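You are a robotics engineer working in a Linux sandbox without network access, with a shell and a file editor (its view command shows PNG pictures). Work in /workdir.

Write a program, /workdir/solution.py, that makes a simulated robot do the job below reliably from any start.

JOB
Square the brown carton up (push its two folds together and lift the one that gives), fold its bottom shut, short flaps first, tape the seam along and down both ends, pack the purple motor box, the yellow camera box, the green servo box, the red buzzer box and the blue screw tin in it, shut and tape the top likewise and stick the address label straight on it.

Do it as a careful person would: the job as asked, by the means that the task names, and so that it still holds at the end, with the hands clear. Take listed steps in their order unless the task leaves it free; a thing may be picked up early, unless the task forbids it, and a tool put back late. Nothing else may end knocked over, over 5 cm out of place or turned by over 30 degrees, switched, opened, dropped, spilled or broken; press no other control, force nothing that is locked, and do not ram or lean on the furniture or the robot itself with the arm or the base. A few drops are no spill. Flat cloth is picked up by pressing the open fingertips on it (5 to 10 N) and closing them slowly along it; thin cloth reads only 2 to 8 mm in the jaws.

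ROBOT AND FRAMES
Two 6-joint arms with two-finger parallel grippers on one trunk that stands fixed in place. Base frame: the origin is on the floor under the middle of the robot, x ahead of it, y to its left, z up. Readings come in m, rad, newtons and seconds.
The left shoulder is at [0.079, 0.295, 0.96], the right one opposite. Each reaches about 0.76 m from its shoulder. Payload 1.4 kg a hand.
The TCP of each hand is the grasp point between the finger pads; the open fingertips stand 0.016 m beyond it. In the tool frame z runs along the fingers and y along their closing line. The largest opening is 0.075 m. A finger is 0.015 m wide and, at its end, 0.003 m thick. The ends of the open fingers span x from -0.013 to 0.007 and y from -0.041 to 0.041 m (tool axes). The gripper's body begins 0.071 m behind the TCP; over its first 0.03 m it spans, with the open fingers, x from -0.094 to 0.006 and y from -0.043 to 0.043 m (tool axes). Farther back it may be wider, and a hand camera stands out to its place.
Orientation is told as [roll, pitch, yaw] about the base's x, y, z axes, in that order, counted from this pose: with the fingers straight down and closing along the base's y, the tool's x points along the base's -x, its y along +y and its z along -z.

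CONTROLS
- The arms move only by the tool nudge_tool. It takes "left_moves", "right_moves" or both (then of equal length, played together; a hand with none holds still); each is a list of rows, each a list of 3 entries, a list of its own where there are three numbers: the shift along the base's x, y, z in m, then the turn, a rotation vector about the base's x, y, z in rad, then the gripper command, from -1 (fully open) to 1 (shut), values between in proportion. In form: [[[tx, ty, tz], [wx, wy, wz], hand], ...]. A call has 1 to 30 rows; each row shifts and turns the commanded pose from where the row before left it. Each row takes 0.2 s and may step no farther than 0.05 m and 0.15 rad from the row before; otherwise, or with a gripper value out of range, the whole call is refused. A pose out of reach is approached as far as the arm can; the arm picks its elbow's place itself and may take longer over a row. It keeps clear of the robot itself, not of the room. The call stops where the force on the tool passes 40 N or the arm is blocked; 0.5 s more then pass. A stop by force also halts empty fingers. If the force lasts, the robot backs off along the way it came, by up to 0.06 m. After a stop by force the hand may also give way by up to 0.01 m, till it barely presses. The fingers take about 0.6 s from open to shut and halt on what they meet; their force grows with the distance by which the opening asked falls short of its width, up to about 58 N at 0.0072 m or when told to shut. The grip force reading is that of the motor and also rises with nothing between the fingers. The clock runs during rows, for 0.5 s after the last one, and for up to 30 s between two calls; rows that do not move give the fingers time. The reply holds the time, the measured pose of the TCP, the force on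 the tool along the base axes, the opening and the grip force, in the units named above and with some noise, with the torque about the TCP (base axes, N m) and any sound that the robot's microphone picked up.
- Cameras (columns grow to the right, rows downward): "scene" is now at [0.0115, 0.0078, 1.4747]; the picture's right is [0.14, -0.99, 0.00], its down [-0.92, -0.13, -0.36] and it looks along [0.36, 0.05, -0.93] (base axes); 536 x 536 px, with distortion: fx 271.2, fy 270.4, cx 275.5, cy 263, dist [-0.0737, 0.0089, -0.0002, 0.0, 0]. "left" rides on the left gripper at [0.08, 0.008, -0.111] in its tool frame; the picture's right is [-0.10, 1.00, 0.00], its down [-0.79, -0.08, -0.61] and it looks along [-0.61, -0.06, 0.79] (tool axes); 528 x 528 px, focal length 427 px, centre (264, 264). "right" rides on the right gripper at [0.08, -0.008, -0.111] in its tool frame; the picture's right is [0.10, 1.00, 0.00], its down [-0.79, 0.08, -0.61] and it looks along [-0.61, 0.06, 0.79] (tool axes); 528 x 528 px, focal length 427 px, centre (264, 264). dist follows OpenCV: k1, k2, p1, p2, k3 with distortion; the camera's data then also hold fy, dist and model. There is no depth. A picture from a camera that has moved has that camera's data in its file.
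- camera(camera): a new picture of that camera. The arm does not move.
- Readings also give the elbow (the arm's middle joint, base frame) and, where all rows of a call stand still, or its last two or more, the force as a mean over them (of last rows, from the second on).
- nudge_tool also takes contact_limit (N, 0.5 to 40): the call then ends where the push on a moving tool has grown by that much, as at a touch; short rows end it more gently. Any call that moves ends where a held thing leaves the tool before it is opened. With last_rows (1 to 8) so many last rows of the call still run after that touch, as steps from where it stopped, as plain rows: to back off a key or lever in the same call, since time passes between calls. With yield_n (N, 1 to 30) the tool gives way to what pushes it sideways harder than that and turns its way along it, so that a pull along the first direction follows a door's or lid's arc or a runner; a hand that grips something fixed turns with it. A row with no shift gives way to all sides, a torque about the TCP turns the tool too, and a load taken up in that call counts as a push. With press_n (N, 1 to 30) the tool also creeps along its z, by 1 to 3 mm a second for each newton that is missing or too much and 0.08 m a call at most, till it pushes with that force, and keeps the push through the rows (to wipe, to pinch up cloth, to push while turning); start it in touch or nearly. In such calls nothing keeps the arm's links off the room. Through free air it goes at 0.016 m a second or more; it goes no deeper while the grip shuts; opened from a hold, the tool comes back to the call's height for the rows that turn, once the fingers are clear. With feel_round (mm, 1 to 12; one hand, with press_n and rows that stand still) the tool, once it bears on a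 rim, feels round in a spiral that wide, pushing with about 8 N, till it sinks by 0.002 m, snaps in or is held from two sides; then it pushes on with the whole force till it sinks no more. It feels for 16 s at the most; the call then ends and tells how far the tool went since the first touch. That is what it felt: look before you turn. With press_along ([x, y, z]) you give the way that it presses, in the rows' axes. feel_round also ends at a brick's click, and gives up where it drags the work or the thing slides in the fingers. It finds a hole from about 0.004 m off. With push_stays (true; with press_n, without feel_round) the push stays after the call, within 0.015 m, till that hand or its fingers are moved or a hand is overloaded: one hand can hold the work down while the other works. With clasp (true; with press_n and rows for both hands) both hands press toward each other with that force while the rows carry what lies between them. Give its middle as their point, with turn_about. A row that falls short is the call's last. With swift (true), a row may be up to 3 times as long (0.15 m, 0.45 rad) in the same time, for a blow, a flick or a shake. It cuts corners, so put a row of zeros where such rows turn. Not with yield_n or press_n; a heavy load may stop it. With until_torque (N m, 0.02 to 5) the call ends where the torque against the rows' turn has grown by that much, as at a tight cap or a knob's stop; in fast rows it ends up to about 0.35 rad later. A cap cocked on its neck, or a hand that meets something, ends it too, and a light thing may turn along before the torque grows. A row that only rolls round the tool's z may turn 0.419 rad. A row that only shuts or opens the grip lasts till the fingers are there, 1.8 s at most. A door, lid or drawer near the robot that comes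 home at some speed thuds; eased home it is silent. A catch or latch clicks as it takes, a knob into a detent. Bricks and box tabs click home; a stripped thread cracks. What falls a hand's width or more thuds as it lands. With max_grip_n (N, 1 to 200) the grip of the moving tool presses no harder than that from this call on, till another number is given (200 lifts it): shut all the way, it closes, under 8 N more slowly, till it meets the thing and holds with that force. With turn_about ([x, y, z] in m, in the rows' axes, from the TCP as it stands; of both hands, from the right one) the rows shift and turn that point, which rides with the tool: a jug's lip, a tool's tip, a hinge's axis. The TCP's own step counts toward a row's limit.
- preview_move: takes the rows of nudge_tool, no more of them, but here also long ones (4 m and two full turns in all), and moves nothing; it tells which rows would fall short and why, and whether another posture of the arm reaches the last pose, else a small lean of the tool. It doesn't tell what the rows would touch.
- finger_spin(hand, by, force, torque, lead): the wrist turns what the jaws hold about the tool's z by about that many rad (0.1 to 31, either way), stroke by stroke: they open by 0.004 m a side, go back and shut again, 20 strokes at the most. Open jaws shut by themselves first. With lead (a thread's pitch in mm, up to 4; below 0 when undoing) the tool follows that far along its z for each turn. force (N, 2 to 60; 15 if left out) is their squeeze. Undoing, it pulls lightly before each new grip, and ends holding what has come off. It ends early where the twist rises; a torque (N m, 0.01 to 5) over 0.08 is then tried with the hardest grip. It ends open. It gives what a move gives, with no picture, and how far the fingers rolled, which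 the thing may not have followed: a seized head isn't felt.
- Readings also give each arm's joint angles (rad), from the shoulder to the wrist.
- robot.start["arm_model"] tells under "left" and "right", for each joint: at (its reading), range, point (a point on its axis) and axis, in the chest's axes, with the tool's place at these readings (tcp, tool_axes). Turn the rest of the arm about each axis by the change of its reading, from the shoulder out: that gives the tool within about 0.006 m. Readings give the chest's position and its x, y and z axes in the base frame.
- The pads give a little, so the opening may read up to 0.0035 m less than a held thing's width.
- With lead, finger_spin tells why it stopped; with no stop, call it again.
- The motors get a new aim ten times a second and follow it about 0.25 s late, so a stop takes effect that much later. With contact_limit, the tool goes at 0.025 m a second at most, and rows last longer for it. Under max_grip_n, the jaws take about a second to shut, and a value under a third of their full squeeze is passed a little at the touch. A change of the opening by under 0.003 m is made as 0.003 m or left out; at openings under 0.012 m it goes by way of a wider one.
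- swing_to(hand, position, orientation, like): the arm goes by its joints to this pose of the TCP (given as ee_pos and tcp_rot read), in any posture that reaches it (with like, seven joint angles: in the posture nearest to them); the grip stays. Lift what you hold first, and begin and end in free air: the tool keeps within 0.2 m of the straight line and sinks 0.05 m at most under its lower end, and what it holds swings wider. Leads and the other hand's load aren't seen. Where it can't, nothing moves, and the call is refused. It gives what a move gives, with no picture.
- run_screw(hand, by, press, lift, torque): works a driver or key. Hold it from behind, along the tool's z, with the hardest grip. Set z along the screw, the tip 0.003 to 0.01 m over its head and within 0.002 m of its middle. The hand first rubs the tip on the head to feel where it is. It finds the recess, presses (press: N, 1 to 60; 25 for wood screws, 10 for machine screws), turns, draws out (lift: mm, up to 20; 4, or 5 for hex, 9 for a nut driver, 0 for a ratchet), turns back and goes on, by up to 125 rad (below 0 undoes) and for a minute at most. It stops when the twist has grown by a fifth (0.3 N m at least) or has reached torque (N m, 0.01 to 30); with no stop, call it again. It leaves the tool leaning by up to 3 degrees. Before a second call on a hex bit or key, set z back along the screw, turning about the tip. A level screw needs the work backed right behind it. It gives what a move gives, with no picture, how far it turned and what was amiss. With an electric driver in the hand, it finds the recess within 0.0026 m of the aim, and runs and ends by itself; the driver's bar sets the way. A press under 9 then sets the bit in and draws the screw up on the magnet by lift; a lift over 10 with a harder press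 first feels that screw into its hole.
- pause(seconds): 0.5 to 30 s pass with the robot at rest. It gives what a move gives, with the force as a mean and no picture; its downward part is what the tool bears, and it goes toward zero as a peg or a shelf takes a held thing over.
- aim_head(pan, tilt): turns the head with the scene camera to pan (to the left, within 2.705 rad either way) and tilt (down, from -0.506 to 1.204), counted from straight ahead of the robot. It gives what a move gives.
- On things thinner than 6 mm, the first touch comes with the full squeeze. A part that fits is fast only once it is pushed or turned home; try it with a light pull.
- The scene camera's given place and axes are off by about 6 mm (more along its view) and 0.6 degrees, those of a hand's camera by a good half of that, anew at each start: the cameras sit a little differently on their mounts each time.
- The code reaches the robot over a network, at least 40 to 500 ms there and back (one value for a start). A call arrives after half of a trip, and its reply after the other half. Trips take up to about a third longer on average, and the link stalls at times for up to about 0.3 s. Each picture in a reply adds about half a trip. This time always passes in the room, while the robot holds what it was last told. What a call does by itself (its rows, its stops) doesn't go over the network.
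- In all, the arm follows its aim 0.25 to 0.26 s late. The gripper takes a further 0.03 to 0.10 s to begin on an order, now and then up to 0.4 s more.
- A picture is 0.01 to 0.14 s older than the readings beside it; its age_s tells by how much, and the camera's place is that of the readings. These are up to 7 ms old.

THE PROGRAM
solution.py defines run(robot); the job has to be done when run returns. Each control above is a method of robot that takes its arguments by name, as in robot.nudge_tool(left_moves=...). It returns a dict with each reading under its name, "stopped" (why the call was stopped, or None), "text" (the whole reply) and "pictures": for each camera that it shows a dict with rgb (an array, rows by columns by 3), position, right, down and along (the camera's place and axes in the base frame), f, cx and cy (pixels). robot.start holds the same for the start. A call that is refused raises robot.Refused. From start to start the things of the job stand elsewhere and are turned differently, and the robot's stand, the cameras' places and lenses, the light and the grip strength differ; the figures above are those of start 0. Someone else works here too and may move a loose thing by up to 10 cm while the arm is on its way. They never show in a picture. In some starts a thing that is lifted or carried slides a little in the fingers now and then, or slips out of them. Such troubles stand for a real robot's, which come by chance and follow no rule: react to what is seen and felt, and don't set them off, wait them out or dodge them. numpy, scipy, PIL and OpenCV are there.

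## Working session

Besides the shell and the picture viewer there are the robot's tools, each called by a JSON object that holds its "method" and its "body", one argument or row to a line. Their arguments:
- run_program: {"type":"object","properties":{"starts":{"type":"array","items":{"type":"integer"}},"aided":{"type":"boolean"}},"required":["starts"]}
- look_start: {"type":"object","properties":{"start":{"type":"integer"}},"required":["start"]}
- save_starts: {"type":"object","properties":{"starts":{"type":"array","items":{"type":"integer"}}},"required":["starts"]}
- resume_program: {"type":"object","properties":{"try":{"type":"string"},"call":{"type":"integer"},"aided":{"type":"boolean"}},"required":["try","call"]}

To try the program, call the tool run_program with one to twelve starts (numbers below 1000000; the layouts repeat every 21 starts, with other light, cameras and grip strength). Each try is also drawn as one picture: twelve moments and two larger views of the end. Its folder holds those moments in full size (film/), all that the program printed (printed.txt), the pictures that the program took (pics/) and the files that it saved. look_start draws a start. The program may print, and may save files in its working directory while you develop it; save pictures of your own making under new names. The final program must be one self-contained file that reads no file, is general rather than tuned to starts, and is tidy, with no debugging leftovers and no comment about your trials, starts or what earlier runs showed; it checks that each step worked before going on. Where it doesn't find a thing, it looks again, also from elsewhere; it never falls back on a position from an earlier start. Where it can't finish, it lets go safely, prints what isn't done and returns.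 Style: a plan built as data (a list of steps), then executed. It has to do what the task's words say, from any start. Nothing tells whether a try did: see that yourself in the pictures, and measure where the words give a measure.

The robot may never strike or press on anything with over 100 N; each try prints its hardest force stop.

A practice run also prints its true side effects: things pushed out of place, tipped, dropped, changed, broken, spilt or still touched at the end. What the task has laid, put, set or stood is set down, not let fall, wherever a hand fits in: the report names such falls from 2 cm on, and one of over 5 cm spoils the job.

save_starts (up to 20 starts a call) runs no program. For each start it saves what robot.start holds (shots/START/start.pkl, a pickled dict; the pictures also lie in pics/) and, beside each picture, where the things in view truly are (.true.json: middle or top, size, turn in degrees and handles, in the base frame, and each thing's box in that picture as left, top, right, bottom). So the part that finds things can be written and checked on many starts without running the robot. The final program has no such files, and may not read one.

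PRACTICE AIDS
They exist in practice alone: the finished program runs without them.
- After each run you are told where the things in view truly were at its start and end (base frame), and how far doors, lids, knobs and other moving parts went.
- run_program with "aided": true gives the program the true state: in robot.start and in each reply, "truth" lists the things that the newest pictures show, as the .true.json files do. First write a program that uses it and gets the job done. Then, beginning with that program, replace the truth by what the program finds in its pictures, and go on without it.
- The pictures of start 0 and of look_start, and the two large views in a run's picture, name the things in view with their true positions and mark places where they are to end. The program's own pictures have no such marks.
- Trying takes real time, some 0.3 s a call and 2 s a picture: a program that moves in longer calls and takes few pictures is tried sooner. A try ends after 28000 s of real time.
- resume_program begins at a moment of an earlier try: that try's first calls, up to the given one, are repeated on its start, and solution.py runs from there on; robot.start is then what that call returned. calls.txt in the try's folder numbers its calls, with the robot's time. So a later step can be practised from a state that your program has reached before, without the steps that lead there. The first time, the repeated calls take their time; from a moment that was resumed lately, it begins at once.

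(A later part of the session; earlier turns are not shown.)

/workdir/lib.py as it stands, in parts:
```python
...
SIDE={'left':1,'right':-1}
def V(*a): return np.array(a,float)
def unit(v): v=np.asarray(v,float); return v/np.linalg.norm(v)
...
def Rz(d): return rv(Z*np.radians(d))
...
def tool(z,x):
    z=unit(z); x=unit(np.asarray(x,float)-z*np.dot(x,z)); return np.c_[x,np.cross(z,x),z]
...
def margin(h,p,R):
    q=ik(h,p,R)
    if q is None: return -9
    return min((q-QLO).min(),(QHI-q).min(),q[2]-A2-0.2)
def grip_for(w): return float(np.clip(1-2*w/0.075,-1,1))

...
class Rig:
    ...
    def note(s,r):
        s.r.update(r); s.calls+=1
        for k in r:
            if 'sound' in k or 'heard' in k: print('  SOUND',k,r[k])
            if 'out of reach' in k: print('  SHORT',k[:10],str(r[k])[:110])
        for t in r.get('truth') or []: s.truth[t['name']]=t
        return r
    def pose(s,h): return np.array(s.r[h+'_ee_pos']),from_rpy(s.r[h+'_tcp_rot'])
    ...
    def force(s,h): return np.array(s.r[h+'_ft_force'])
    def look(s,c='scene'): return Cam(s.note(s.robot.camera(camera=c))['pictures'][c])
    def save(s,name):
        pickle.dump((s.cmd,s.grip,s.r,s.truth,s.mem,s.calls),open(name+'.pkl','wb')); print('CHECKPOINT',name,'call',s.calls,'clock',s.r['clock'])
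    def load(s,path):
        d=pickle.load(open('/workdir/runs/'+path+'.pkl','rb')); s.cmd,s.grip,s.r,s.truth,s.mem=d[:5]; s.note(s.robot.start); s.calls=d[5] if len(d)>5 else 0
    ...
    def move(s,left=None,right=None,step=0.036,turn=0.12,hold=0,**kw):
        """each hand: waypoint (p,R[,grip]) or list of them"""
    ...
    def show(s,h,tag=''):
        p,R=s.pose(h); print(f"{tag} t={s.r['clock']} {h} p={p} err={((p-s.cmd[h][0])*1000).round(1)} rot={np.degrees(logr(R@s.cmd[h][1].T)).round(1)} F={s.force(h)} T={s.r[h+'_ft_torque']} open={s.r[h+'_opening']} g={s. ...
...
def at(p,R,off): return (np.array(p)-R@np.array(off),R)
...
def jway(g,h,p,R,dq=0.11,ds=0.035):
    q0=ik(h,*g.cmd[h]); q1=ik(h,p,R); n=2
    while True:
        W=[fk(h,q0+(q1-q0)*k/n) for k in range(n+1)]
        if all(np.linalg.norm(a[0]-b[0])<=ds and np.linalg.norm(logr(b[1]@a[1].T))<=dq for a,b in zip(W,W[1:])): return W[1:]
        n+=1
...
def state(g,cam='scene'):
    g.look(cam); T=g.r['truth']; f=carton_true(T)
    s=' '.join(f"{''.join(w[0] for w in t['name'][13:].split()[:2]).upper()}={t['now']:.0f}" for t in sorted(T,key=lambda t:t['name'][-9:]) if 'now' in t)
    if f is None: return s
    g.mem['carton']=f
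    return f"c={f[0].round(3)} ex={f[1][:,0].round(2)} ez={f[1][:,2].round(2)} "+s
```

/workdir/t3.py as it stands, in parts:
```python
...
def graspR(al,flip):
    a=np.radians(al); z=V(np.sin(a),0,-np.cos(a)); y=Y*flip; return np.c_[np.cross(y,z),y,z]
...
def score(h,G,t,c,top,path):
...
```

{"method": "resume_program", "body": {
  "try": "035_start4",
  "call": 86,
  "aided": true
}}

```text
start 4: the program ran to its end; ended at 123 s after 18 calls; force stops 0; side effects: pc carton left bottom is still touched; picture: runs/041_start4/film.png
truly, at the start (base frame, m): brown carton middle [0.453, 0.122, 0.742], turned -90.0 degrees; purple motor box middle [0.457, 0.342, 0.764], turned 11.0 degrees; brown carton inside top [0.414, 0.122, 0.818], turned -90.0 degrees; yellow camera box middle [0.638, -0.199, 0.758], turned -35.0 degrees; green servo box middle [0.503, -0.2, 0.757], turned -158.0 degrees; red buzzer box middle [0.374, 0.324, 0.753], turned 97.0 degrees; blue screw tin middle [0.631, -0.108, 0.756], turned -2.0 degrees; address label middle [0.608, 0.371, 0.815], turned -114.0 degrees; brown carton left bottom flap middle [0.373, 0.157, 0.748], turned to 0.0 degrees (shut 90.0, open 0.0); brown carton front bottom flap middle [0.37, 0.122, 0.742], turned to 0.0 degrees (shut 90.0, open 0.0); brown carton left wall middle [0.453, 0.157, 0.748], turned to 2.0 degrees (shut 90.0, open 0.0); brown carton left top flap middle [0.533, 0.158, 0.748], turned to 0.0 degrees (shut 90.0, open 0.0); red tape gun middle [0.534, -0.318, 0.769], turned 3.0 degrees; brown carton front top flap middle [0.537, 0.122, 0.742], turned to 0.0 degrees (shut 90.0, open 0.0); brown carton back bottom flap middle [0.37, -0.028, 0.751], turned to 0.0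 degrees (shut 90.0, open 0.0); brown carton back wall middle [0.454, -0.028, 0.751], turned to 178.0 degrees (shut 90.0, open 0.0)
truly, at the end (base frame, m): brown carton middle [0.4, 0.107, 0.861], turned -91.0 degrees; purple motor box middle [0.457, 0.342, 0.764], turned 11.0 degrees; brown carton inside top [0.477, 0.105, 0.901], turned -91.0 degrees; yellow camera box middle [0.638, -0.199, 0.758], turned -35.0 degrees; green servo box middle [0.503, -0.2, 0.757], turned -158.0 degrees; red buzzer box middle [0.374, 0.324, 0.753], turned 97.0 degrees; blue screw tin middle [0.631, -0.108, 0.756], turned -2.0 degrees; address label middle [0.608, 0.371, 0.815], turned -114.0 degrees; brown carton left bottom flap middle [0.476, 0.179, 0.921], turned to 61.7 degrees (shut 90.0, open 0.0); brown carton left wall middle [0.479, 0.213, 0.861], turned to 86.7 degrees (shut 90.0, open 0.0); brown carton front bottom flap middle [0.399, 0.107, 0.945], turned to -1.1 degrees (shut 90.0, open 0.0); brown carton back bottom flap middle [0.556, 0.096, 0.945], turned to -3.9 degrees (shut 90.0, open 0.0); brown carton left top flap middle [0.479, 0.212, 0.782], turned to 1.3 degrees (shut 90.0, open 0.0); brown carton back wall middle [0.553, 0.096, 0.861], turned to 93.3 degrees (shut 90.0, open 0.0); brown carton right bottom flap middle [0.474, -0.011, 0.941], turned to -0.0 degrees (shut 90.0, open 0.0); brown carton front top flap middle [0.4, 0.107, 0.778], turned to 0.1 degrees (shut 90.0, open 0.0)
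truly, parts that move: brown carton left bottom flap turns from 90 (shut) to 0 (open) degrees: 0 at the start, 0 to 64.3 on the way, 61.7 at the end; brown carton front bottom flap turns from 90 (shut) to 0 (open) degrees: 0 at the start, -1.1 to 0.1 on the way, -1.1 at the end; brown carton left wall turns from 90 (shut) to 0 (open) degrees: 2 at the start, 2 to 86.7 on the way, 86.7 at the end; brown carton left top flap turns from 90 (shut) to 0 (open) degrees: 0 at the start, 0 to 1.3 on the way, 1.3 at the end; brown carton front top flap turns from 90 (shut) to 0 (open) degrees: 0 at the start, -0.7 to 0.1 on the way, 0.1 at the end; brown carton back bottom flap turns from 90 (shut) to 0 (open) degrees: 0 at the start, -3.9 to 0 on the way, -3.9 at the end; brown carton back wall turns from 90 (shut) to 0 (open) degrees: 178 at the start, 93.3 to 178 on the way, 93.3 at the end; brown carton right bottom flap turns from 90 (shut) to 0 (open) degrees: -0 at the start, -0 to -0 on the way, -0 at the end
10 [-6.2  1.9 -3.1] [ 2. -2. -2.] [ 0.  2. -0.] c=[0.477 0.127 0.861] LW=86 LB=2 FB=0 BB=-4
30 [-3.9  3.7  3. ] [1. 5. 6.] [-2. -2. -5.] c=[0.477 0.119 0.861] LW=86 LB=7 FB=0 BB=-4
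50 [-3.4  0.6  5.4] [ 1. -5. -3.] [ -4.  -4. -10.] c=[0.48  0.131 0.871] LW=86 LB=55 FB=-1 BB=-4
70 [ 5.1 -2.   3.2] [-3.  2. -5.] [-2. -2. -4.] c=[0.477 0.119 0.861] BT=1 LW=87 LB=64 FB=-1 BB=-4
90 [ 4.1 -0.8  7.2] [0. 6. 4.] [  0. -11.  -8.] c=[0.476 0.101 0.861] LW=87 LB=62 FB=-1 BB=-4
CHECKPOINT a call 104 clock 122.9
```

```bash
cd /workdir && python -c "import mujoco" 2>&1 | tail -1
cat > solution.py <<'E'
import sys; sys.path.insert(0,'/workdir')
from lib import *
def axes(f,h):
    c,R=f; n=unit(R[:,0]*V(1,1,0))*SIDE[h]; return c,n,np.cross(n,Z)*SIDE[h]
def press(f,h,th,dz=0,s=0.020,pitch=15):
    c,n,m=axes(f,h); c=c+n*0.112+Z*0.042+m*0.008; a=np.radians(th); d=-np.sin(a)*n+np.cos(a)*Z; o=np.cos(a)*n+np.sin(a)*Z
    tilt=np.interp(th,[0,90,130],[0,0,-12])
    R=tool(-Z+m*np.tan(np.radians(pitch))+n*np.tan(np.radians(tilt)),n)
    if th<=45: return at(c+0.076*d+0.0015*o+Z*dz,R,V(-0.013-s*0.707,0,0.016-s*0.707))
    return at(c+(0.076-s)*d+0.0015*o+Z*dz,R,V(np.interp(th,[67,90,120],[-0.013,-0.010,0.004]),0,0.016))
def brace(f,h,gap=0.002,dz=0):
    c,n,m=axes(f,h); R=tool(-Z-n*0.9+m*0.4,-m)
    return at(c+n*(0.1135+gap)+Z*(0.01+dz),R,V(0,0,0.018))
if __name__=='__main__':
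    f=pickle.load(open('runs/035_start4/a.pkl','rb'))[4]['f']
    print([float(round(margin('left',*press(f,'left',a)),2)) for a in range(0,131,10)],margin('right',*brace(f,'right')))
def run(robot):
    g=Rig(robot); g.load('035_start4/a'); f=g.mem['f']; h='left'; k='right'
    g.move(left=(g.cmd['left'][0]+V(-0.05,0.05,0.03),None,1),right=(None,None,1))
    g.move(left=jway(g,h,*press(f,h,0,0.04)),right=jway(g,k,*brace(f,k,0.04,0.03)),hold=1)
    g.move(right=brace(f,k),left=press(f,h,0,0.005),step=0.015); g.show(k)
    corr=np.zeros(3)
    def st(): s=state(g); return s[:21]+' '+' '.join(w for w in s.split() if w[:2] in('LW','LB','FB','BB','BT'))
    def go(A,see=False,fb=1,dz=0):
        W=[press(f,h,a,dz) for a in A]
        g.move(**{h:[(p+corr*fb,R) for p,R in W]},step=0.008 if fb else 0.02); e=g.pose(h)[0]-W[-1][0]; corr[:]=fb*np.clip(corr-0.7*e,[-0.015,-0.015,-0.015],[0.015,0.015,-0.004])
        if see: print(A[-1],g.force(h),(e*1000).round(),(corr*1000).round(),((g.pose(k)[0]-g.cmd[k][0])*1000).round(),st())
    corr[2]=-0.008
    for i,a in enumerate(range(0,91,10)): go([a],i%2==1)
    g.save('a')
    if g.truth['brown carton left bottom flap']['now']<70: return
    def rel(a0):
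        go(list(range(a0,29,-20)),fb=0,dz=0.005); print('rest',st())
    def down(a1):
        for a in range(50,a1+1,10): go([a],a==a1)
    rel(90); down(90); g.note(robot.pause(seconds=30)); rel(90)
    down(130); rel(130); down(130); g.note(robot.pause(seconds=15)); rel(130)
    g.save('b')
E
python solution.py
```

```text
[0.44, 0.44, 0.44, 0.45, 0.48, 0.51, 0.53, 0.56, 0.6, 0.63, 0.68, 0.74, 0.79, 0.76] 1.0629359407031256
```

{"method": "resume_program", "body": {
  "try": "035_start4",
  "call": 86,
  "aided": true
}}

```text
start 4: the program ran to its end; ended at 124 s after 18 calls; force stops 0; side effects: pc carton right is still touched; pc carton left bottom is still touched; picture: runs/042_start4/film.png
truly, at the start (base frame, m): brown carton middle [0.453, 0.122, 0.742], turned -90.0 degrees; purple motor box middle [0.457, 0.342, 0.764], turned 11.0 degrees; brown carton inside top [0.414, 0.122, 0.818], turned -90.0 degrees; yellow camera box middle [0.638, -0.199, 0.758], turned -35.0 degrees; green servo box middle [0.503, -0.2, 0.757], turned -158.0 degrees; red buzzer box middle [0.374, 0.324, 0.753], turned 97.0 degrees; blue screw tin middle [0.631, -0.108, 0.756], turned -2.0 degrees; address label middle [0.608, 0.371, 0.815], turned -114.0 degrees; brown carton left bottom flap middle [0.373, 0.157, 0.748], turned to 0.0 degrees (shut 90.0, open 0.0); brown carton front bottom flap middle [0.37, 0.122, 0.742], turned to 0.0 degrees (shut 90.0, open 0.0); brown carton left wall middle [0.453, 0.157, 0.748], turned to 2.0 degrees (shut 90.0, open 0.0); brown carton left top flap middle [0.533, 0.158, 0.748], turned to 0.0 degrees (shut 90.0, open 0.0); red tape gun middle [0.534, -0.318, 0.769], turned 3.0 degrees; brown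 carton front top flap middle [0.537, 0.122, 0.742], turned to 0.0 degrees (shut 90.0, open 0.0); brown carton back bottom flap middle [0.37, -0.028, 0.751], turned to 0.0 degrees (shut 90.0, open 0.0); brown carton back wall middle [0.454, -0.028, 0.751], turned to 178.0 degrees (shut 90.0, open 0.0)
truly, at the end (base frame, m): brown carton middle [0.4, 0.127, 0.861], turned -89.0 degrees; purple motor box middle [0.457, 0.342, 0.764], turned 11.0 degrees; brown carton inside top [0.477, 0.128, 0.901], turned -89.0 degrees; yellow camera box middle [0.638, -0.199, 0.758], turned -35.0 degrees; green servo box middle [0.503, -0.2, 0.757], turned -158.0 degrees; red buzzer box middle [0.374, 0.324, 0.753], turned 97.0 degrees; blue screw tin middle [0.631, -0.108, 0.756], turned -2.0 degrees; address label middle [0.608, 0.371, 0.815], turned -114.0 degrees; brown carton right wall middle [0.478, 0.01, 0.861], turned to 85.0 degrees (shut 90.0, open 0.0); brown carton left bottom flap middle [0.474, 0.202, 0.924], turned to 56.4 degrees (shut 90.0, open 0.0); brown carton left wall middle [0.476, 0.234, 0.861], turned to 85.0 degrees (shut 90.0, open 0.0); brown carton right bottom flap middle [0.478, 0.01, 0.941], turned to -0.0 degrees (shut 90.0, open 0.0); brown carton right top flap middle [0.478, 0.01, 0.782], turned to -0.0 degrees (shut 90.0, open 0.0); brown carton front bottom flap middle [0.398, 0.127, 0.945], turned to -3.3 degrees (shut 90.0, open 0.0); brown carton back bottom flap middle [0.556, 0.116, 0.945], turned to -3.9 degrees (shut 90.0, open 0.0); brown carton back wall middle [0.554, 0.116, 0.861], turned to 95.0 degrees (shut 90.0, open 0.0)
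truly, parts that move: brown carton left bottom flap turns from 90 (shut) to 0 (open) degrees: 0 at the start, 0 to 56.4 on the way, 56.4 at the end; brown carton front bottom flap turns from 90 (shut) to 0 (open) degrees: 0 at the start, -3.3 to 0.1 on the way, -3.3 at the end; brown carton left wall turns from 90 (shut) to 0 (open) degrees: 2 at the start, 2 to 86.4 on the way, 85 at the end; brown carton left top flap turns from 90 (shut) to 0 (open) degrees: 0 at the start, 0 to 1.3 on the way, 1.3 at the end; brown carton front top flap turns from 90 (shut) to 0 (open) degrees: 0 at the start, 0 to 0 on the way, 0 at the end; brown carton back bottom flap turns from 90 (shut) to 0 (open) degrees: 0 at the start, -3.9 to 0 on the way, -3.9 at the end; brown carton back wall turns from 90 (shut) to 0 (open) degrees: 178 at the start, 93.6 to 178 on the way, 95 at the end; brown carton right bottom flap turns from 90 (shut) to 0 (open) degrees: -0 at the start, -0 to -0 on the way, -0 at the end
 t=113.0 right p=[0.4645 0.0067 0.8846] err=[-4.4 -0.9  0.5] rot=[-0.1  0.7  0.8] F=[-5.3 -2.3 -0.1] T=[-0.01, 0.04, 0.05] open=0.0 g=41.9
10 [-5.8  2.6 -1.5] [ 2. -0. -3.] [-0.  1. -4.] [-3. -0.  1.] c=[0.477 0.129 0.861] LW=86 LB=2 FB=0 BB=-4
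30 [-4.   2.8  8. ] [1. 3. 3.] [-1. -3. -6.] [-3. -1.  1.] c=[0.478 0.124 0.861] LW=84 LB=14 FB=0 BB=-4
50 [-0.3  1.5  6.6] [ 2. -1. -1.] [-3. -1. -6.] [-3. -1.  1.] c=[0.478 0.124 0.861] LW=84 LB=39 FB=-2 BB=-4
70 [-0.9  4.   7.5] [-1.  8.  2.] [-2. -8. -7.] [-2. -1.  1.] c=[0.478 0.124 0.861] LW=84 LB=48 FB=-3 BB=-4
90 [-0.2  8.8 15.7] [ 4. 16.  9.] [ -6. -15. -15.] [-1. -3. -1.] c=[0.477 0.121 0.861] LW=85 LB=56 FB=-3 BB=-4
CHECKPOINT a call 104 clock 123.9
```

```bash
cd /workdir && cat > solution.py <<'E'
import sys; sys.path.insert(0,'/workdir')
from lib import *
def axes(f,h):
    c,R=f; n=unit(R[:,0]*V(1,1,0))*SIDE[h]; return c,n,np.cross(n,Z)*SIDE[h]
def press(f,h,th,dz=0,s=0.014,pitch=15):
    c,n,m=axes(f,h); c=c+n*0.112+Z*0.042+m*0.008; a=np.radians(th); d=-np.sin(a)*n+np.cos(a)*Z; o=np.cos(a)*n+np.sin(a)*Z
    tilt=np.interp(th,[0,20,60,80,100,130],[0,5,25,25,5,-12])
    R=tool(-Z+m*np.tan(np.radians(pitch))+n*np.tan(np.radians(tilt)),n)
    if th<=70: return at(c+0.076*d+0.0015*o+Z*dz,R,V(-0.013-s*0.707,0,0.016-s*0.707))
    return at(c+(0.076-s)*d+0.0015*o+Z*dz,R,V(np.interp(th,[70,90,120],[-0.013,-0.010,0.004]),0,0.016))
def brace(f,h,gap=0.002,dz=0):
    c,n,m=axes(f,h); R=tool(-Z-n*0.9+m*0.4,-m)
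    return at(c+n*(0.1135+gap)+Z*(0.01+dz),R,V(0,0,0.018))
if __name__=='__main__':
    f=pickle.load(open('runs/035_start4/a.pkl','rb'))[4]['f']
    print([float(round(margin('left',*press(f,'left',a)),2)) for a in range(0,131,10)],margin('right',*brace(f,'right')))
def run(robot):
    g=Rig(robot); g.load('035_start4/a'); f=g.mem['f']; h='left'; k='right'
    g.move(left=(g.cmd['left'][0]+V(-0.05,0.05,0.03),None,1),right=(None,None,1))
    g.move(left=jway(g,h,*press(f,h,0,0.04)),right=jway(g,k,*brace(f,k,0.04,0.03)),hold=1)
    g.move(right=brace(f,k,-0.014),left=press(f,h,0,0.005),step=0.015); g.show(k)
    corr=np.zeros(3)
    def st(): s=state(g); return s[:21]+' '+' '.join(w for w in s.split() if w[:2] in('LW','LB','FB','BB','BT'))
    def go(A,see=False,fb=1,dz=0):
        W=[press(f,h,a,dz) for a in A]
        g.move(**{h:[(p+corr*fb,R) for p,R in W]},step=0.008 if fb else 0.02); e=g.pose(h)[0]-W[-1][0]; corr[:]=fb*np.clip(corr-0.8*e,[-0.025,-0.025,-0.025],[0.025,0.025,-0.004])
        if see: print(A[-1],g.force(h),(e*1000).round(),(corr*1000).round(),((g.pose(k)[0]-g.cmd[k][0])*1000).round(),st())
    corr[2]=-0.008
    for i,a in enumerate(range(0,91,10)): go([a],i>2)
    g.save('a')
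    if g.truth['brown carton left bottom flap']['now']<70: return
    def rel(a0):
        go(list(range(a0,29,-20)),fb=0,dz=0.005); print('rest',st())
    def down(a1):
        for a in range(50,a1+1,10): go([a],a==a1)
    rel(90); down(90); g.note(robot.pause(seconds=30)); rel(90)
    down(130); rel(130); down(130); g.note(robot.pause(seconds=15)); rel(130)
    g.save('b')
E
python solution.py
```

```text
[0.42, 0.41, 0.39, 0.37, 0.33, 0.29, 0.25, 0.28, 0.31, 0.47, 0.62, 0.7, 0.78, 0.77] 1.0629359407031256
```

{"method": "resume_program", "body": {
  "try": "035_start4",
  "call": 86,
  "aided": true
}}

```text
start 4: the program ran to its end; ended at 205 s after 56 calls; force stops 0; side effects: none; picture: runs/043_start4/film.png
truly, at the start (base frame, m): brown carton middle [0.453, 0.122, 0.742], turned -90.0 degrees; purple motor box middle [0.457, 0.342, 0.764], turned 11.0 degrees; brown carton inside top [0.414, 0.122, 0.818], turned -90.0 degrees; yellow camera box middle [0.638, -0.199, 0.758], turned -35.0 degrees; green servo box middle [0.503, -0.2, 0.757], turned -158.0 degrees; red buzzer box middle [0.374, 0.324, 0.753], turned 97.0 degrees; blue screw tin middle [0.631, -0.108, 0.756], turned -2.0 degrees; address label middle [0.608, 0.371, 0.815], turned -114.0 degrees; brown carton left bottom flap middle [0.373, 0.157, 0.748], turned to 0.0 degrees (shut 90.0, open 0.0); brown carton front bottom flap middle [0.37, 0.122, 0.742], turned to 0.0 degrees (shut 90.0, open 0.0); brown carton left wall middle [0.453, 0.157, 0.748], turned to 2.0 degrees (shut 90.0, open 0.0); brown carton left top flap middle [0.533, 0.158, 0.748], turned to 0.0 degrees (shut 90.0, open 0.0); red tape gun middle [0.534, -0.318, 0.769], turned 3.0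 degrees; brown carton front top flap middle [0.537, 0.122, 0.742], turned to 0.0 degrees (shut 90.0, open 0.0); brown carton back bottom flap middle [0.37, -0.028, 0.751], turned to 0.0 degrees (shut 90.0, open 0.0); brown carton back wall middle [0.454, -0.028, 0.751], turned to 178.0 degrees (shut 90.0, open 0.0)
truly, at the end (base frame, m): brown carton middle [0.405, 0.186, 0.861], turned -93.0 degrees; purple motor box middle [0.457, 0.342, 0.764], turned 11.0 degrees; brown carton inside top [0.481, 0.181, 0.901], turned -93.0 degrees; yellow camera box middle [0.638, -0.199, 0.758], turned -35.0 degrees; green servo box middle [0.503, -0.2, 0.757], turned -158.0 degrees; red buzzer box middle [0.374, 0.324, 0.753], turned 97.0 degrees; blue screw tin middle [0.631, -0.108, 0.756], turned -2.0 degrees; address label middle [0.608, 0.371, 0.815], turned -114.0 degrees; brown carton right wall middle [0.475, 0.066, 0.861], turned to 87.6 degrees (shut 90.0, open 0.0); brown carton left bottom flap middle [0.484, 0.255, 0.919], turned to 66.0 degrees (shut 90.0, open 0.0); brown carton right bottom flap middle [0.475, 0.066, 0.941], turned to -0.4 degrees (shut 90.0, open 0.0); brown carton front bottom flap middle [0.404, 0.186, 0.945], turned to -1.4 degrees (shut 90.0, open 0.0); brown carton right top flap middle [0.475, 0.066, 0.782], turned to -0.0 degrees (shut 90.0, open 0.0); brown carton back bottom flap middle [0.56, 0.171, 0.945], turned to -3.9 degrees (shut 90.0, open 0.0); brown carton back wall middle [0.558, 0.171, 0.861], turned to 92.4 degrees (shut 90.0, open 0.0); brown carton back top flap middle [0.557, 0.171, 0.778], turned to 0.5 degrees (shut 90.0, open 0.0)
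truly, parts that move: brown carton left bottom flap turns from 90 (shut) to 0 (open) degrees: 0 at the start, 0 to 124.7 on the way, 66 at the end; brown carton front bottom flap turns from 90 (shut) to 0 (open) degrees: 0 at the start, -1.5 to 0.1 on the way, -1.4 at the end; brown carton left wall turns from 90 (shut) to 0 (open) degrees: 2 at the start, 2 to 88.4 on the way, 87.6 at the end; brown carton left top flap turns from 90 (shut) to 0 (open) degrees: 0 at the start, 0 to 1.3 on the way, 1.2 at the end; brown carton front top flap turns from 90 (shut) to 0 (open) degrees: 0 at the start, -0.5 to 0.1 on the way, 0.1 at the end; brown carton back bottom flap turns from 90 (shut) to 0 (open) degrees: 0 at the start, -3.9 to 0 on the way, -3.9 at the end; brown carton back wall turns from 90 (shut) to 0 (open) degrees: 178 at the start, 91.6 to 178 on the way, 92.4 at the end; brown carton right bottom flap turns from 90 (shut) to 0 (open) degrees: -0 at the start, -0.4 to -0 on the way, -0.4 at the end
 t=113.1 right p=[0.4649 0.0218 0.8852] err=[-4.  -1.8  1.1] rot=[-0.1  0.7  0.5] F=[-5.4 -2.8  0. ] T=[-0.01, 0.04, 0.05] open=0.0 g=41.9
30 [-5.6  4.8 -0.4] [-0.  2. -1.] [-1. -5. -4.] [-2. -2.  0.] c=[0.478 0.138 0.862] LW=86 LB=26 FB=0 BB=-4
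40 [-4.9  5.2 -1.1] [-1. -1.  0.] [-0. -5. -4.] [-1. -3. -0.] c=[0.479 0.138 0.862] LW=86 LB=37 FB=0 BB=-4
50 [-5.   5.2  0. ] [-1. -0.  0.] [ 0. -4. -4.] [-1. -3. -0.] c=[0.479 0.137 0.862] LW=87 LB=47 FB=0 BB=-4
60 [-4.6  5.9 -0.4] [-0.  1.  1.] [ 0. -5. -5.] [-1. -3. -0.] c=[0.48  0.138 0.862] LW=87 LB=56 FB=-0 BB=-4
70 [-3.7  4.4  2.7] [-1.  1.  2.] [ 1. -5. -7.] [-1. -3. -0.] c=[0.479 0.138 0.861] LW=87 LB=65 FB=-1 BB=-4
80 [-0.5  2.5  6.8] [0. 5. 5.] [  1.  -9. -11.] [-1. -3. -0.] c=[0.48  0.138 0.861] LW=87 LB=70 FB=-1 BB=-4
90 [ 4.5 -1.8  4. ] [-1.  2. -4.] [  2. -11.  -8.] [-1. -3. -0.] c=[0.479 0.138 0.861] LW=87 LB=97 FB=-2 BB=-4
CHECKPOINT a call 106 clock 124.1
rest c=[0.481 0.138 0.861] LW=88 LB=48 FB=-2 BB=-4
90 [ 3.4 -2.   3.1] [-1.  4. -0.] [ 2. -7. -5.] [-1. -3. -0.] c=[0.481 0.138 0.861] LW=88 LB=93 FB=-2 BB=-4
rest c=[0.483 0.138 0.861] LW=88 LB=54 FB=-1 BB=-4
130 [ 4.6 -0.6 -0.9] [-3. -1. -6.] [ 1. -2. -4.] [-1. -2. -1.] c=[0.482 0.178 0.861] LW=88 LB=68 FB=-1 BB=-4
rest c=[0.482 0.178 0.861] LW=88 LB=66 FB=-1 BB=-4
130 [ 3.7 -0.7 -0.1] [ 1. -1. -6.] [ 1. -1. -4.] [-1. -2. -1.] c=[0.482 0.178 0.861] LW=88 LB=66 FB=-1 BB=-4
rest c=[0.482 0.178 0.861] LW=88 LB=66 FB=-1 BB=-4
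CHECKPOINT b call 142 clock 205.3
```

```bash
cd /workdir
cat > solution.py <<'E'
import sys; sys.path.insert(0,'/workdir')
from lib import *
def axes(f,h):
    c,R=f; n=unit(R[:,0]*V(1,1,0))*SIDE[h]; return c,n,np.cross(n,Z)*SIDE[h]
def jaw(f,h,inb,z,w=0.075):
    c,n,m=axes(f,h); c=c+n*0.112+Z*0.042-m*0.02
    R=tool(-Z,-m); return at(c-n*(inb-w/2)+Z*z,R,V(-0.003,0,0.016))+(grip_for(w),)
def run(robot):
    g=Rig(robot); g.load('043_start4/a'); h='left'; k='right'
    def st(): s=state(g); return s[:21]+' '+' '.join(w for w in s.split() if w[:2] in('LW','LB','FB','BB','BT'))
    g.move(left=(g.cmd[h][0]+V(0,0.01,0.11),None)); print(st()); f=g.mem['carton']
    print(margin(h,*jaw(f,h,0.045,0.09)[:2]))
    g.move(left=[w+(-1,) for w in jway(g,h,*jaw(f,h,0.045,0.075)[:2])],hold=1); g.show(h)
    corr=np.zeros(3)
    def go(*a,see=True,hold=0):
        p,R,gr=jaw(f,h,*a); g.move(left=(p+corr,R,gr),step=0.008,hold=hold); e=g.pose(h)[0]-p; corr[:]=np.clip(corr-0.7*e,-0.02,0.02)
        if see: print(a,g.force(h),(e*1000).round(),g.r['left_opening'],g.r['left_grasp_force'],st())
    for a in [(0.045,0.04),(0.054,0.02),(0.058,0.0),(0.058,-0.02)]: go(*a)
    g.look('left'); g.save('s')
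    for w in (0.055,0.04,0.025,0.015,0.0): go(min(0.058,w/2+0.012) if w>0.03 else w/2+0.003,-0.02,w,hold=2)
    g.look('left'); g.save('a')
    go(0.058,-0.02,0.075,hold=2); corr[:]=0; go(0.058,0.05); g.save('b')
E
```

```text
(no output)
```

{"method": "resume_program", "body": {
  "try": "043_start4",
  "call": 106,
  "aided": true
}}

```text
start 4: the program ran to its end; ended at 146 s after 27 calls; force stops 0; side effects: none; picture: runs/044_start4/film.png
truly, at the start (base frame, m): brown carton middle [0.453, 0.122, 0.742], turned -90.0 degrees; purple motor box middle [0.457, 0.342, 0.764], turned 11.0 degrees; brown carton inside top [0.414, 0.122, 0.818], turned -90.0 degrees; yellow camera box middle [0.638, -0.199, 0.758], turned -35.0 degrees; green servo box middle [0.503, -0.2, 0.757], turned -158.0 degrees; red buzzer box middle [0.374, 0.324, 0.753], turned 97.0 degrees; blue screw tin middle [0.631, -0.108, 0.756], turned -2.0 degrees; address label middle [0.608, 0.371, 0.815], turned -114.0 degrees; brown carton left bottom flap middle [0.373, 0.157, 0.748], turned to 0.0 degrees (shut 90.0, open 0.0); brown carton front bottom flap middle [0.37, 0.122, 0.742], turned to 0.0 degrees (shut 90.0, open 0.0); brown carton left wall middle [0.453, 0.157, 0.748], turned to 2.0 degrees (shut 90.0, open 0.0); brown carton left top flap middle [0.533, 0.158, 0.748], turned to 0.0 degrees (shut 90.0, open 0.0); red tape gun middle [0.534, -0.318, 0.769], turned 3.0 degrees; brown carton front top flap middle [0.537, 0.122, 0.742], turned to 0.0 degrees (shut 90.0, open 0.0); brown carton back bottom flap middle [0.37, -0.028, 0.751], turned to 0.0 degrees (shut 90.0, open 0.0); brown carton back wall middle [0.454, -0.028, 0.751],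 turned to 178.0 degrees (shut 90.0, open 0.0)
truly, at the end (base frame, m): brown carton middle [0.425, 0.143, 0.861], turned -92.0 degrees; purple motor box middle [0.457, 0.342, 0.764], turned 11.0 degrees; brown carton inside top [0.502, 0.14, 0.901], turned -92.0 degrees; yellow camera box middle [0.638, -0.199, 0.758], turned -35.0 degrees; green servo box middle [0.503, -0.2, 0.757], turned -158.0 degrees; red buzzer box middle [0.374, 0.324, 0.753], turned 97.0 degrees; blue screw tin middle [0.631, -0.108, 0.756], turned -2.0 degrees; address label middle [0.608, 0.371, 0.815], turned -114.0 degrees; brown carton right wall middle [0.498, 0.03, 0.861], turned to 90.9 degrees (shut 90.0, open 0.0); brown carton right bottom flap middle [0.498, 0.03, 0.941], turned to 0.0 degrees (shut 90.0, open 0.0); brown carton left bottom flap middle [0.506, 0.215, 0.901], turned to 93.4 degrees (shut 90.0, open 0.0); brown carton right top flap middle [0.498, 0.03, 0.782], turned to -0.0 degrees (shut 90.0, open 0.0); brown carton front bottom flap middle [0.424, 0.143, 0.945], turned to -1.4 degrees (shut 90.0, open 0.0); brown carton left wall middle [0.507, 0.253, 0.861], turned to 90.9 degrees (shut 90.0, open 0.0); brown carton back bottom flap middle [0.581, 0.14, 0.945], turned to -3.9 degrees (shut 90.0, open 0.0); brown carton back wall middle [0.579, 0.14, 0.861], turned to 89.1 degrees (shut 90.0, open 0.0)
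truly, parts that move: brown carton left bottom flap turns from 90 (shut) to 0 (open) degrees: 0 at the start, 0 to 172 on the way, 93.4 at the end; brown carton front bottom flap turns from 90 (shut) to 0 (open) degrees: 0 at the start, -1.5 to 0.1 on the way, -1.4 at the end; brown carton left wall turns from 90 (shut) to 0 (open) degrees: 2 at the start, 2 to 92.7 on the way, 90.9 at the end; brown carton left top flap turns from 90 (shut) to 0 (open) degrees: 0 at the start, 0 to 1.3 on the way, 1.2 at the end; brown carton front top flap turns from 90 (shut) to 0 (open) degrees: 0 at the start, -0.2 to 0 on the way, -0.2 at the end; brown carton back bottom flap turns from 90 (shut) to 0 (open) degrees: 0 at the start, -3.9 to 0 on the way, -3.9 at the end; brown carton back wall turns from 90 (shut) to 0 (open) degrees: 178 at the start, 87.3 to 178 on the way, 89.1 at the end; brown carton right bottom flap turns from 90 (shut) to 0 (open) degrees: -0 at the start, -0 to -0 on the way, 0 at the end
c=[0.48  0.138 0.861] LW=88 LB=48 FB=-2 BB=-4
-9
  SHORT left hand  row 6 (row 6: joint 4 at its end (1 is at the shoulder); short by 0.003 m and 0.105 rad)
 t=127.6 left p=[0.4708 0.2167 1.0038] err=[0. 0. 0.] rot=[0. 0. 0.] F=[ 7.2 -3.5  2.1] T=[0.01, -0.03, 0.01] open=0.0745 g=0.0
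  SHORT left hand  row 2 (row 2: joint 4 at its end (1 is at the shoulder); short by 0.001 m and 0.052 rad)
(0.045, 0.04) [-5.9  2.6 -1.8] [  9. -21.  38.] 0.0745 0.0 c=[0.48  0.138 0.861] LW=88 LB=48 FB=-2 BB=-4
(0.054, 0.02) [ 6.2 -2.3  3.7] [-19.  13. -20.] 0.0745 0.3 c=[0.48  0.139 0.861] LW=88 LB=90 FB=-2
(0.058, 0.0) [-8.6  2.   1.1] [-3.  8. -4.] 0.0744 0.1 c=[0.487 0.138 0.861] LW=92 LB=95 FB=-2
(0.058, -0.02) [-1.2  0.7  4.7] [-2.  2.  1.] 0.0745 0.0 c=[0.487 0.138 0.861] LW=92 LB=110 FB=-2
CHECKPOINT s call 118 clock 134.2
(0.0395, -0.02, 0.055) [-7.5 -0.6  1.1] [ 1. -4. -1.] 0.0548 1.9 c=[0.488 0.144 0.861] LW=91 LB=112 FB=-1
(0.032, -0.02, 0.04) [ 6.7 -3.   2.7] [ 0. -1. -3.] 0.0399 0.7 c=[0.489 0.141 0.861] LW=92 LB=123 FB=-1
(0.0155, -0.02, 0.025) [ 5.5 -1.6  1.1] [ 2.  0. -3.] 0.0238 3.6 c=[0.496 0.145 0.861] LW=93 LB=138 FB=-1
  STOPPED stopped in row 2 (left hand): the held thing left the tool; the commanded pose is now the measu
(0.010499999999999999, -0.02, 0.015) [ 1.3 -0.5 -0.5] [ 2.  0. -3.] 0.0149 5.5 c=[0.497 0.142 0.861] LW=93 LB=153 FB=-1
(0.003, -0.02, 0.0) [-3.5  1.  -2.8] [7. 2. 3.] 0.0056 54.2 c=[0.501 0.141 0.865] LW=92 LB=172 FB=-1
CHECKPOINT a call 129 clock 141.4
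(0.058, -0.02, 0.075) [ 6.8 -0.7  0.8] [-0.  3.  1.] 0.075 0.1 c=[0.502 0.141 0.861] LW=91 LB=111 FB=-1
  SHORT left hand  row 9 (row 9: joint 4 at its end (1 is at the shoulder); short by 0.006 m and 0.0 rad)
(0.058, 0.05) [-8.   2.5 -3. ] [ 3.  1. -5.] 0.075 0.0 c=[0.502 0.142 0.861] LW=91 LB=93 FB=-1 BB=-4
CHECKPOINT b call 133 clock 145.7
```

```bash
cd /workdir
cat t3.py; cat runs/028_start4/solution.py; cat runs/030_start4/solution.py
```

```text
from lib import *
import itertools
def gunR(t,e):
    e=np.radians(e); u=-np.cos(e)*t-np.sin(e)*Z; v=-np.sin(e)*t+np.cos(e)*Z; return np.c_[u,v,np.cross(u,v)]
def graspR(al,flip):
    a=np.radians(al); z=V(np.sin(a),0,-np.cos(a)); y=Y*flip; return np.c_[np.cross(y,z),y,z]
ROL=V(0.204,-0.037,0)
def score(h,G,t,c,top,path):
    m=9
    for s,dz,e in path:
        Rg=gunR(t,e); P=V(c[0],c[1],top+dz)+t*s; p=P-Rg@ROL; R=Rg@G
        m=min(m,margin(h,p,R))
        w=p-0.1663*R[:,2]-0.044*R[:,0]
        if w[2]<0.80 or (w[0]<0.22 and w[2]<0.96): m=min(m,-0.5)
        if m<0: break
    return m
path=[(-.122,0,76),(.122,-.045,42),(.122,-.045,75),(-.122,-.045,78),(-.11,.009,65),(.11,.009,45)]
if __name__=='__main__':
 for h in ['right']:
  for flip in (1,-1):
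   for al in (-20,0,15,30,45,60):
    G=graspR(al,flip); res=[]
    for psi in range(0,360,15):
        t=Rz(psi)@X
        for c in itertools.product((0.36,0.40,0.45,0.5),(-0.15,-0.05,0.05,0.15,0.22)):
            m=score(h,G,t,c,0.837,path)
            if m>0: res.append((round(m,2),round(score(h,G,t,c,0.912,path),2),psi,c))
    res.sort(reverse=True); print(h,flip,al,len(res),[(float(a),float(b),c,d) for a,b,c,d in res[:4]])
import sys; sys.path.insert(0,'/workdir')
from lib import *
from t3 import gunR,graspR
def run(robot):
    g=Rig(robot); g.load('027_start4/a')
    gp=V(-0.062,-0.016,-0.002); G=graspR(20,1)
    Rg=Rz(73); c=V(0.48,-0.325,0.769)-Rg@V(0.036,0.008,0); P=c+Rg@gp
    g.move(right=[(P+Z*0.08,Rg@G)],hold=1)
    g.move(right=[(P+Z*0.004,Rg@G)],hold=2,step=0.015); g.show('right')
    g.hand('right',0.06); g.move(right=(P+Z*0.12,None)); g.look(); t=g.truth['red tape gun']; print(t)
    c=np.array(t['centre']); Rg=Rz(t['yaw']); G=graspR(20,-1); gp=V(-0.058,-0.016,-0.004); P=c+Rg@gp
    print(margin('right',P,Rg@G))
    g.move(right=[(P+Z*0.12,DOWN),(P+Z*0.12,Rg@G)],hold=1); g.look('right')
    g.move(right=(P,None),hold=2,step=0.02); g.show('right')
    g.hand('right',0); g.look('right')
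    g.move(right=(P+Z*0.15,None),hold=3,step=0.02); g.show('right'); g.look('right'); g.look(); print(g.truth['red tape gun'])
    ROL=V(0.144,-0.053,0)-gp; g.mem.update(G=G,ROL=ROL)
    t=Rz(135)@X; Rg=gunR(t,60); p=V(0.50,0.0,0.82)-Rg@ROL
    g.move(right=(p,Rg@G),hold=3); g.show('right'); g.look('right'); g.look(); print(g.truth['red tape gun'],p-Rg@gp)
    g.save('a')
import sys; sys.path.insert(0,'/workdir')
from lib import *
def run(robot):
    g=Rig(robot); g.load('029_start4/b')
    G=g.mem['G']; ROL=g.mem['ROL']
    t=Rz(135)@X
    off=G.T@ROL
    def rol(): p,R=g.cmd['right']; return p+R@off
    def info(tag):
        g.show('right',tag); g.look('left'); c,R=gun_true(g.truth['red tape gun']); print('   roller',c+R@V(0.144,-0.053,0),'w',R[:,2],'e',np.degrees(np.arcsin(-R[2,0])).round(1), g.truth['brown carton']['centre'])
    info('0')
    P=rol(); R=rv(-t*np.radians(8))@g.cmd['right'][1]
    g.move(right=at(P,R,off),hold=2,turn=0.04); info('lev')
    g.move(right=at(P-Z*0.006,R,off),hold=2,step=0.002); info('press')
    P=P-Z*0.006
    for k in range(2):
        P=P+t*0.025; g.move(right=at(P,R,off),hold=2,step=0.005); info('roll')
    g.look()
    g.save('a')
    for k in range(3):
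        P=P+Z*0.02; g.move(right=at(P,R,off),hold=2,step=0.005); info('lift')
    print(brief(g)); print([t['name'] for t in g.r['truth'] if 'carton' not in t['name']])
```

```bash
cd /workdir && ls v; cat t4.py | head -30; cat lay.py | head -40
```

```text
a.png
b.png
c.png
from lib import *
def ortho(path,c,yaw,z,u0,u1,v0,v1,res=0.0004):
    cam=load_cam(path); u=np.arange(u0,u1,res); v=np.arange(v1,v0,-res); U,W=np.meshgrid(u,v)
    P=np.stack([U,W,0*U],-1)@Rz(yaw).T+V(c[0],c[1],z); uv=cam.project(P).astype(np.float32)
    im=cv2.remap(cam.rgb,uv[...,0],uv[...,1],cv2.INTER_CUBIC); im=(255*(im/255.)**0.6).astype(np.uint8)
    for k in np.arange(np.ceil(u0*50),u1*50): 
        x=int((k/50-u0)/res); cv2.line(im,(x,0),(x,8),(255,255,0)); cv2.putText(im,'%d'%(k*20),(x,20),0,0.35,(255,255,0))
    for k in np.arange(np.ceil(v0*50),v1*50): 
        y=int((v1-k/50)/res); cv2.line(im,(0,y),(8,y),(255,255,0)); cv2.putText(im,'%d'%(k*20),(10,y),0,0.35,(255,255,0))
    return im
A=[ortho('runs/004_start0/pics/006_right.png',(0.499,-0.316),0,z,0.0,0.2,-0.1,0.08) for z in (0.796,0.743)]
A.append(ortho('runs/004_start0/pics/008_right.png',(0.499,-0.316),0,0.796,0.0,0.2,-0.1,0.08))
B=[ortho('runs/027_start4/pics/003_right.png',(0.534,-0.318),3,0.796,0.0,0.2,-0.1,0.08)]
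for f in ('017','022'):
    im=cv2.imread(f'runs/027_start4/pics/{f}_left.png')[30:210,70:270,::-1]; B.append((255*(cv2.resize(im,(500,450),interpolation=cv2.INTER_CUBIC)/255.)**0.6).astype(np.uint8))
cv2.imwrite('v/a.png',np.vstack([np.hstack(A),np.hstack(B)])[...,::-1])
print([t for t in json.load(open('shots/0/pics/000_scene.true.json'))['things'] if 'gun' in t['name']])
from lib import *
import glob
def things(s):
    T={}
    for f in sorted(glob.glob(f'/workdir/shots/{s}/pics/*.true.json')):
        for t in json.load(open(f))['things']: T[t['name']]=t
    if 'brown carton' not in T:
        t=T['brown carton inside']; c=np.array(t['top'])+Rz(t['yaw'])@V(0,0.039,0); c[2]=0.742; T['brown carton']=dict(centre=c.tolist(),yaw=t['yaw'])
    return T
COL={'purple motor box':(160,40,140),'yellow camera box':(0,220,220),'green servo box':(0,150,0),'red buzzer box':(0,0,220),'blue screw tin':(220,60,0),'label feeder':(60,60,60),'address label':(200,200,200),'red tape gun':(0,100,255)}
if __name__=='__main__':
    S=380; ims=[]
    for s in range(21):
        T=things(s); im=np.full((int(0.68*S),int(1.05*S),3),255,np.uint8)
        px=lambda P:np.round(np.c_[(0.55-P[:,1])*S,(0.85-P[:,0])*S]).astype(np.int32)
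        # table from ortho picture
        cam=load_cam(f'shots/{s}/pics/000_scene.png'); jj,ii=np.meshgrid(np.arange(im.shape[1]),np.arange(im.shape[0]))
        uv=cam.project(np.stack([0.85-ii/S,0.55-jj/S,0*ii+0.74],-1)).astype(np.float32)
        im=cv2.remap(cam.rgb[...,::-1],uv[...,0],uv[...,1],cv2.INTER_LINEAR); im=(255*(im/255.)**0.7).astype(np.uint8)
        def rect(c,yaw,x0,x1,y0,y1,col):
            P=np.array([[x0,y0,0],[x1,y0,0],[x1,y1,0],[x0,y1,0]])@Rz(yaw).T+c; cv2.polylines(im,[px(P)],True,col,1)
        for n,c in COL.items():
            if n in T: t=T[n]; a,b=np.array(t['size'][:2])/2; rect(np.array(t['centre']),t['yaw'],-a,a,-b,b,c)
        t=T['brown carton']; rect(np.array(t['centre']),t['yaw'],-0.11,0.26,-0.12,0.12,(255,255,255))
        for x in (0.3,0.5,0.7):
            for y in (-0.3,0,0.3): cv2.drawMarker(im,tuple(int(v) for v in px(np.array([[x,y]]))[0]),(255,0,255),0,6)
        cv2.putText(im,str(s),(5,20),0,0.7,(0,255,255),2); ims.append(im)
    ims+=[ims[0]*0]*3
    cv2.imwrite('v/a.png',np.vstack([np.hstack(ims[i:i+4]) for i in range(0,24,4)]))
```

```bash
cd /workdir && python t4.py >/dev/null && cp v/a.png v/b.png && python lay.py && cat > t6.py <<'E'
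from t3 import *
# margin map over travel yaw for several carton places, both heights
for flip,al in ((-1,20),(-1,35),(-1,5),(1,20),(1,45)):
    G=graspR(al,flip); print('flip',flip,'al',al)
    for c in ((0.40,0.0),(0.46,0.0),(0.40,0.08),(0.46,0.08),(0.52,0.04)):
        print('  ',c,' '.join(f"{psi}:{m:.2f}" for psi in range(0,360,15) for m in [min(score('right',G,Rz(psi)@X,c,z,path) for z in (0.837,0.912))] if m>0))
E
python t6.py
```

```text
flip -1 al 20
   (0.4, 0.0) 120:0.40 135:0.56 150:0.70 165:0.37 180:0.08
   (0.46, 0.0) 120:0.50 135:0.69 150:0.75 165:0.38
   (0.4, 0.08) 135:0.55 150:0.75 165:0.68 180:0.31
   (0.46, 0.08) 135:0.66 150:0.72 165:0.29
   (0.52, 0.04) 135:0.73 150:0.37
flip -1 al 35
   (0.4, 0.0) 135:0.48 150:0.61 165:0.52
   (0.46, 0.0) 135:0.57 150:0.41
   (0.4, 0.08) 150:0.57 165:0.18
   (0.46, 0.08) 
   (0.52, 0.04) 
flip -1 al 5
   (0.4, 0.0) 105:0.36 120:0.53 135:0.54 150:0.36 165:0.19
   (0.46, 0.0) 105:0.46 120:0.66 135:0.54 150:0.36 165:0.23 180:0.02
   (0.4, 0.08) 120:0.52 135:0.73 150:0.51 165:0.34 180:0.20 195:0.04
   (0.46, 0.08) 120:0.47 135:0.73 150:0.51 165:0.35 180:0.25
   (0.52, 0.04) 120:0.67 135:0.66 150:0.46 165:0.33
flip 1 al 20
   (0.4, 0.0) 
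   (0.46, 0.0) 
   (0.4, 0.08) 
   (0.46, 0.08) 
   (0.52, 0.04) 
flip 1 al 45
   (0.4, 0.0) 
   (0.46, 0.0) 
   (0.4, 0.08) 
   (0.46, 0.08) 
   (0.52, 0.04) 
```

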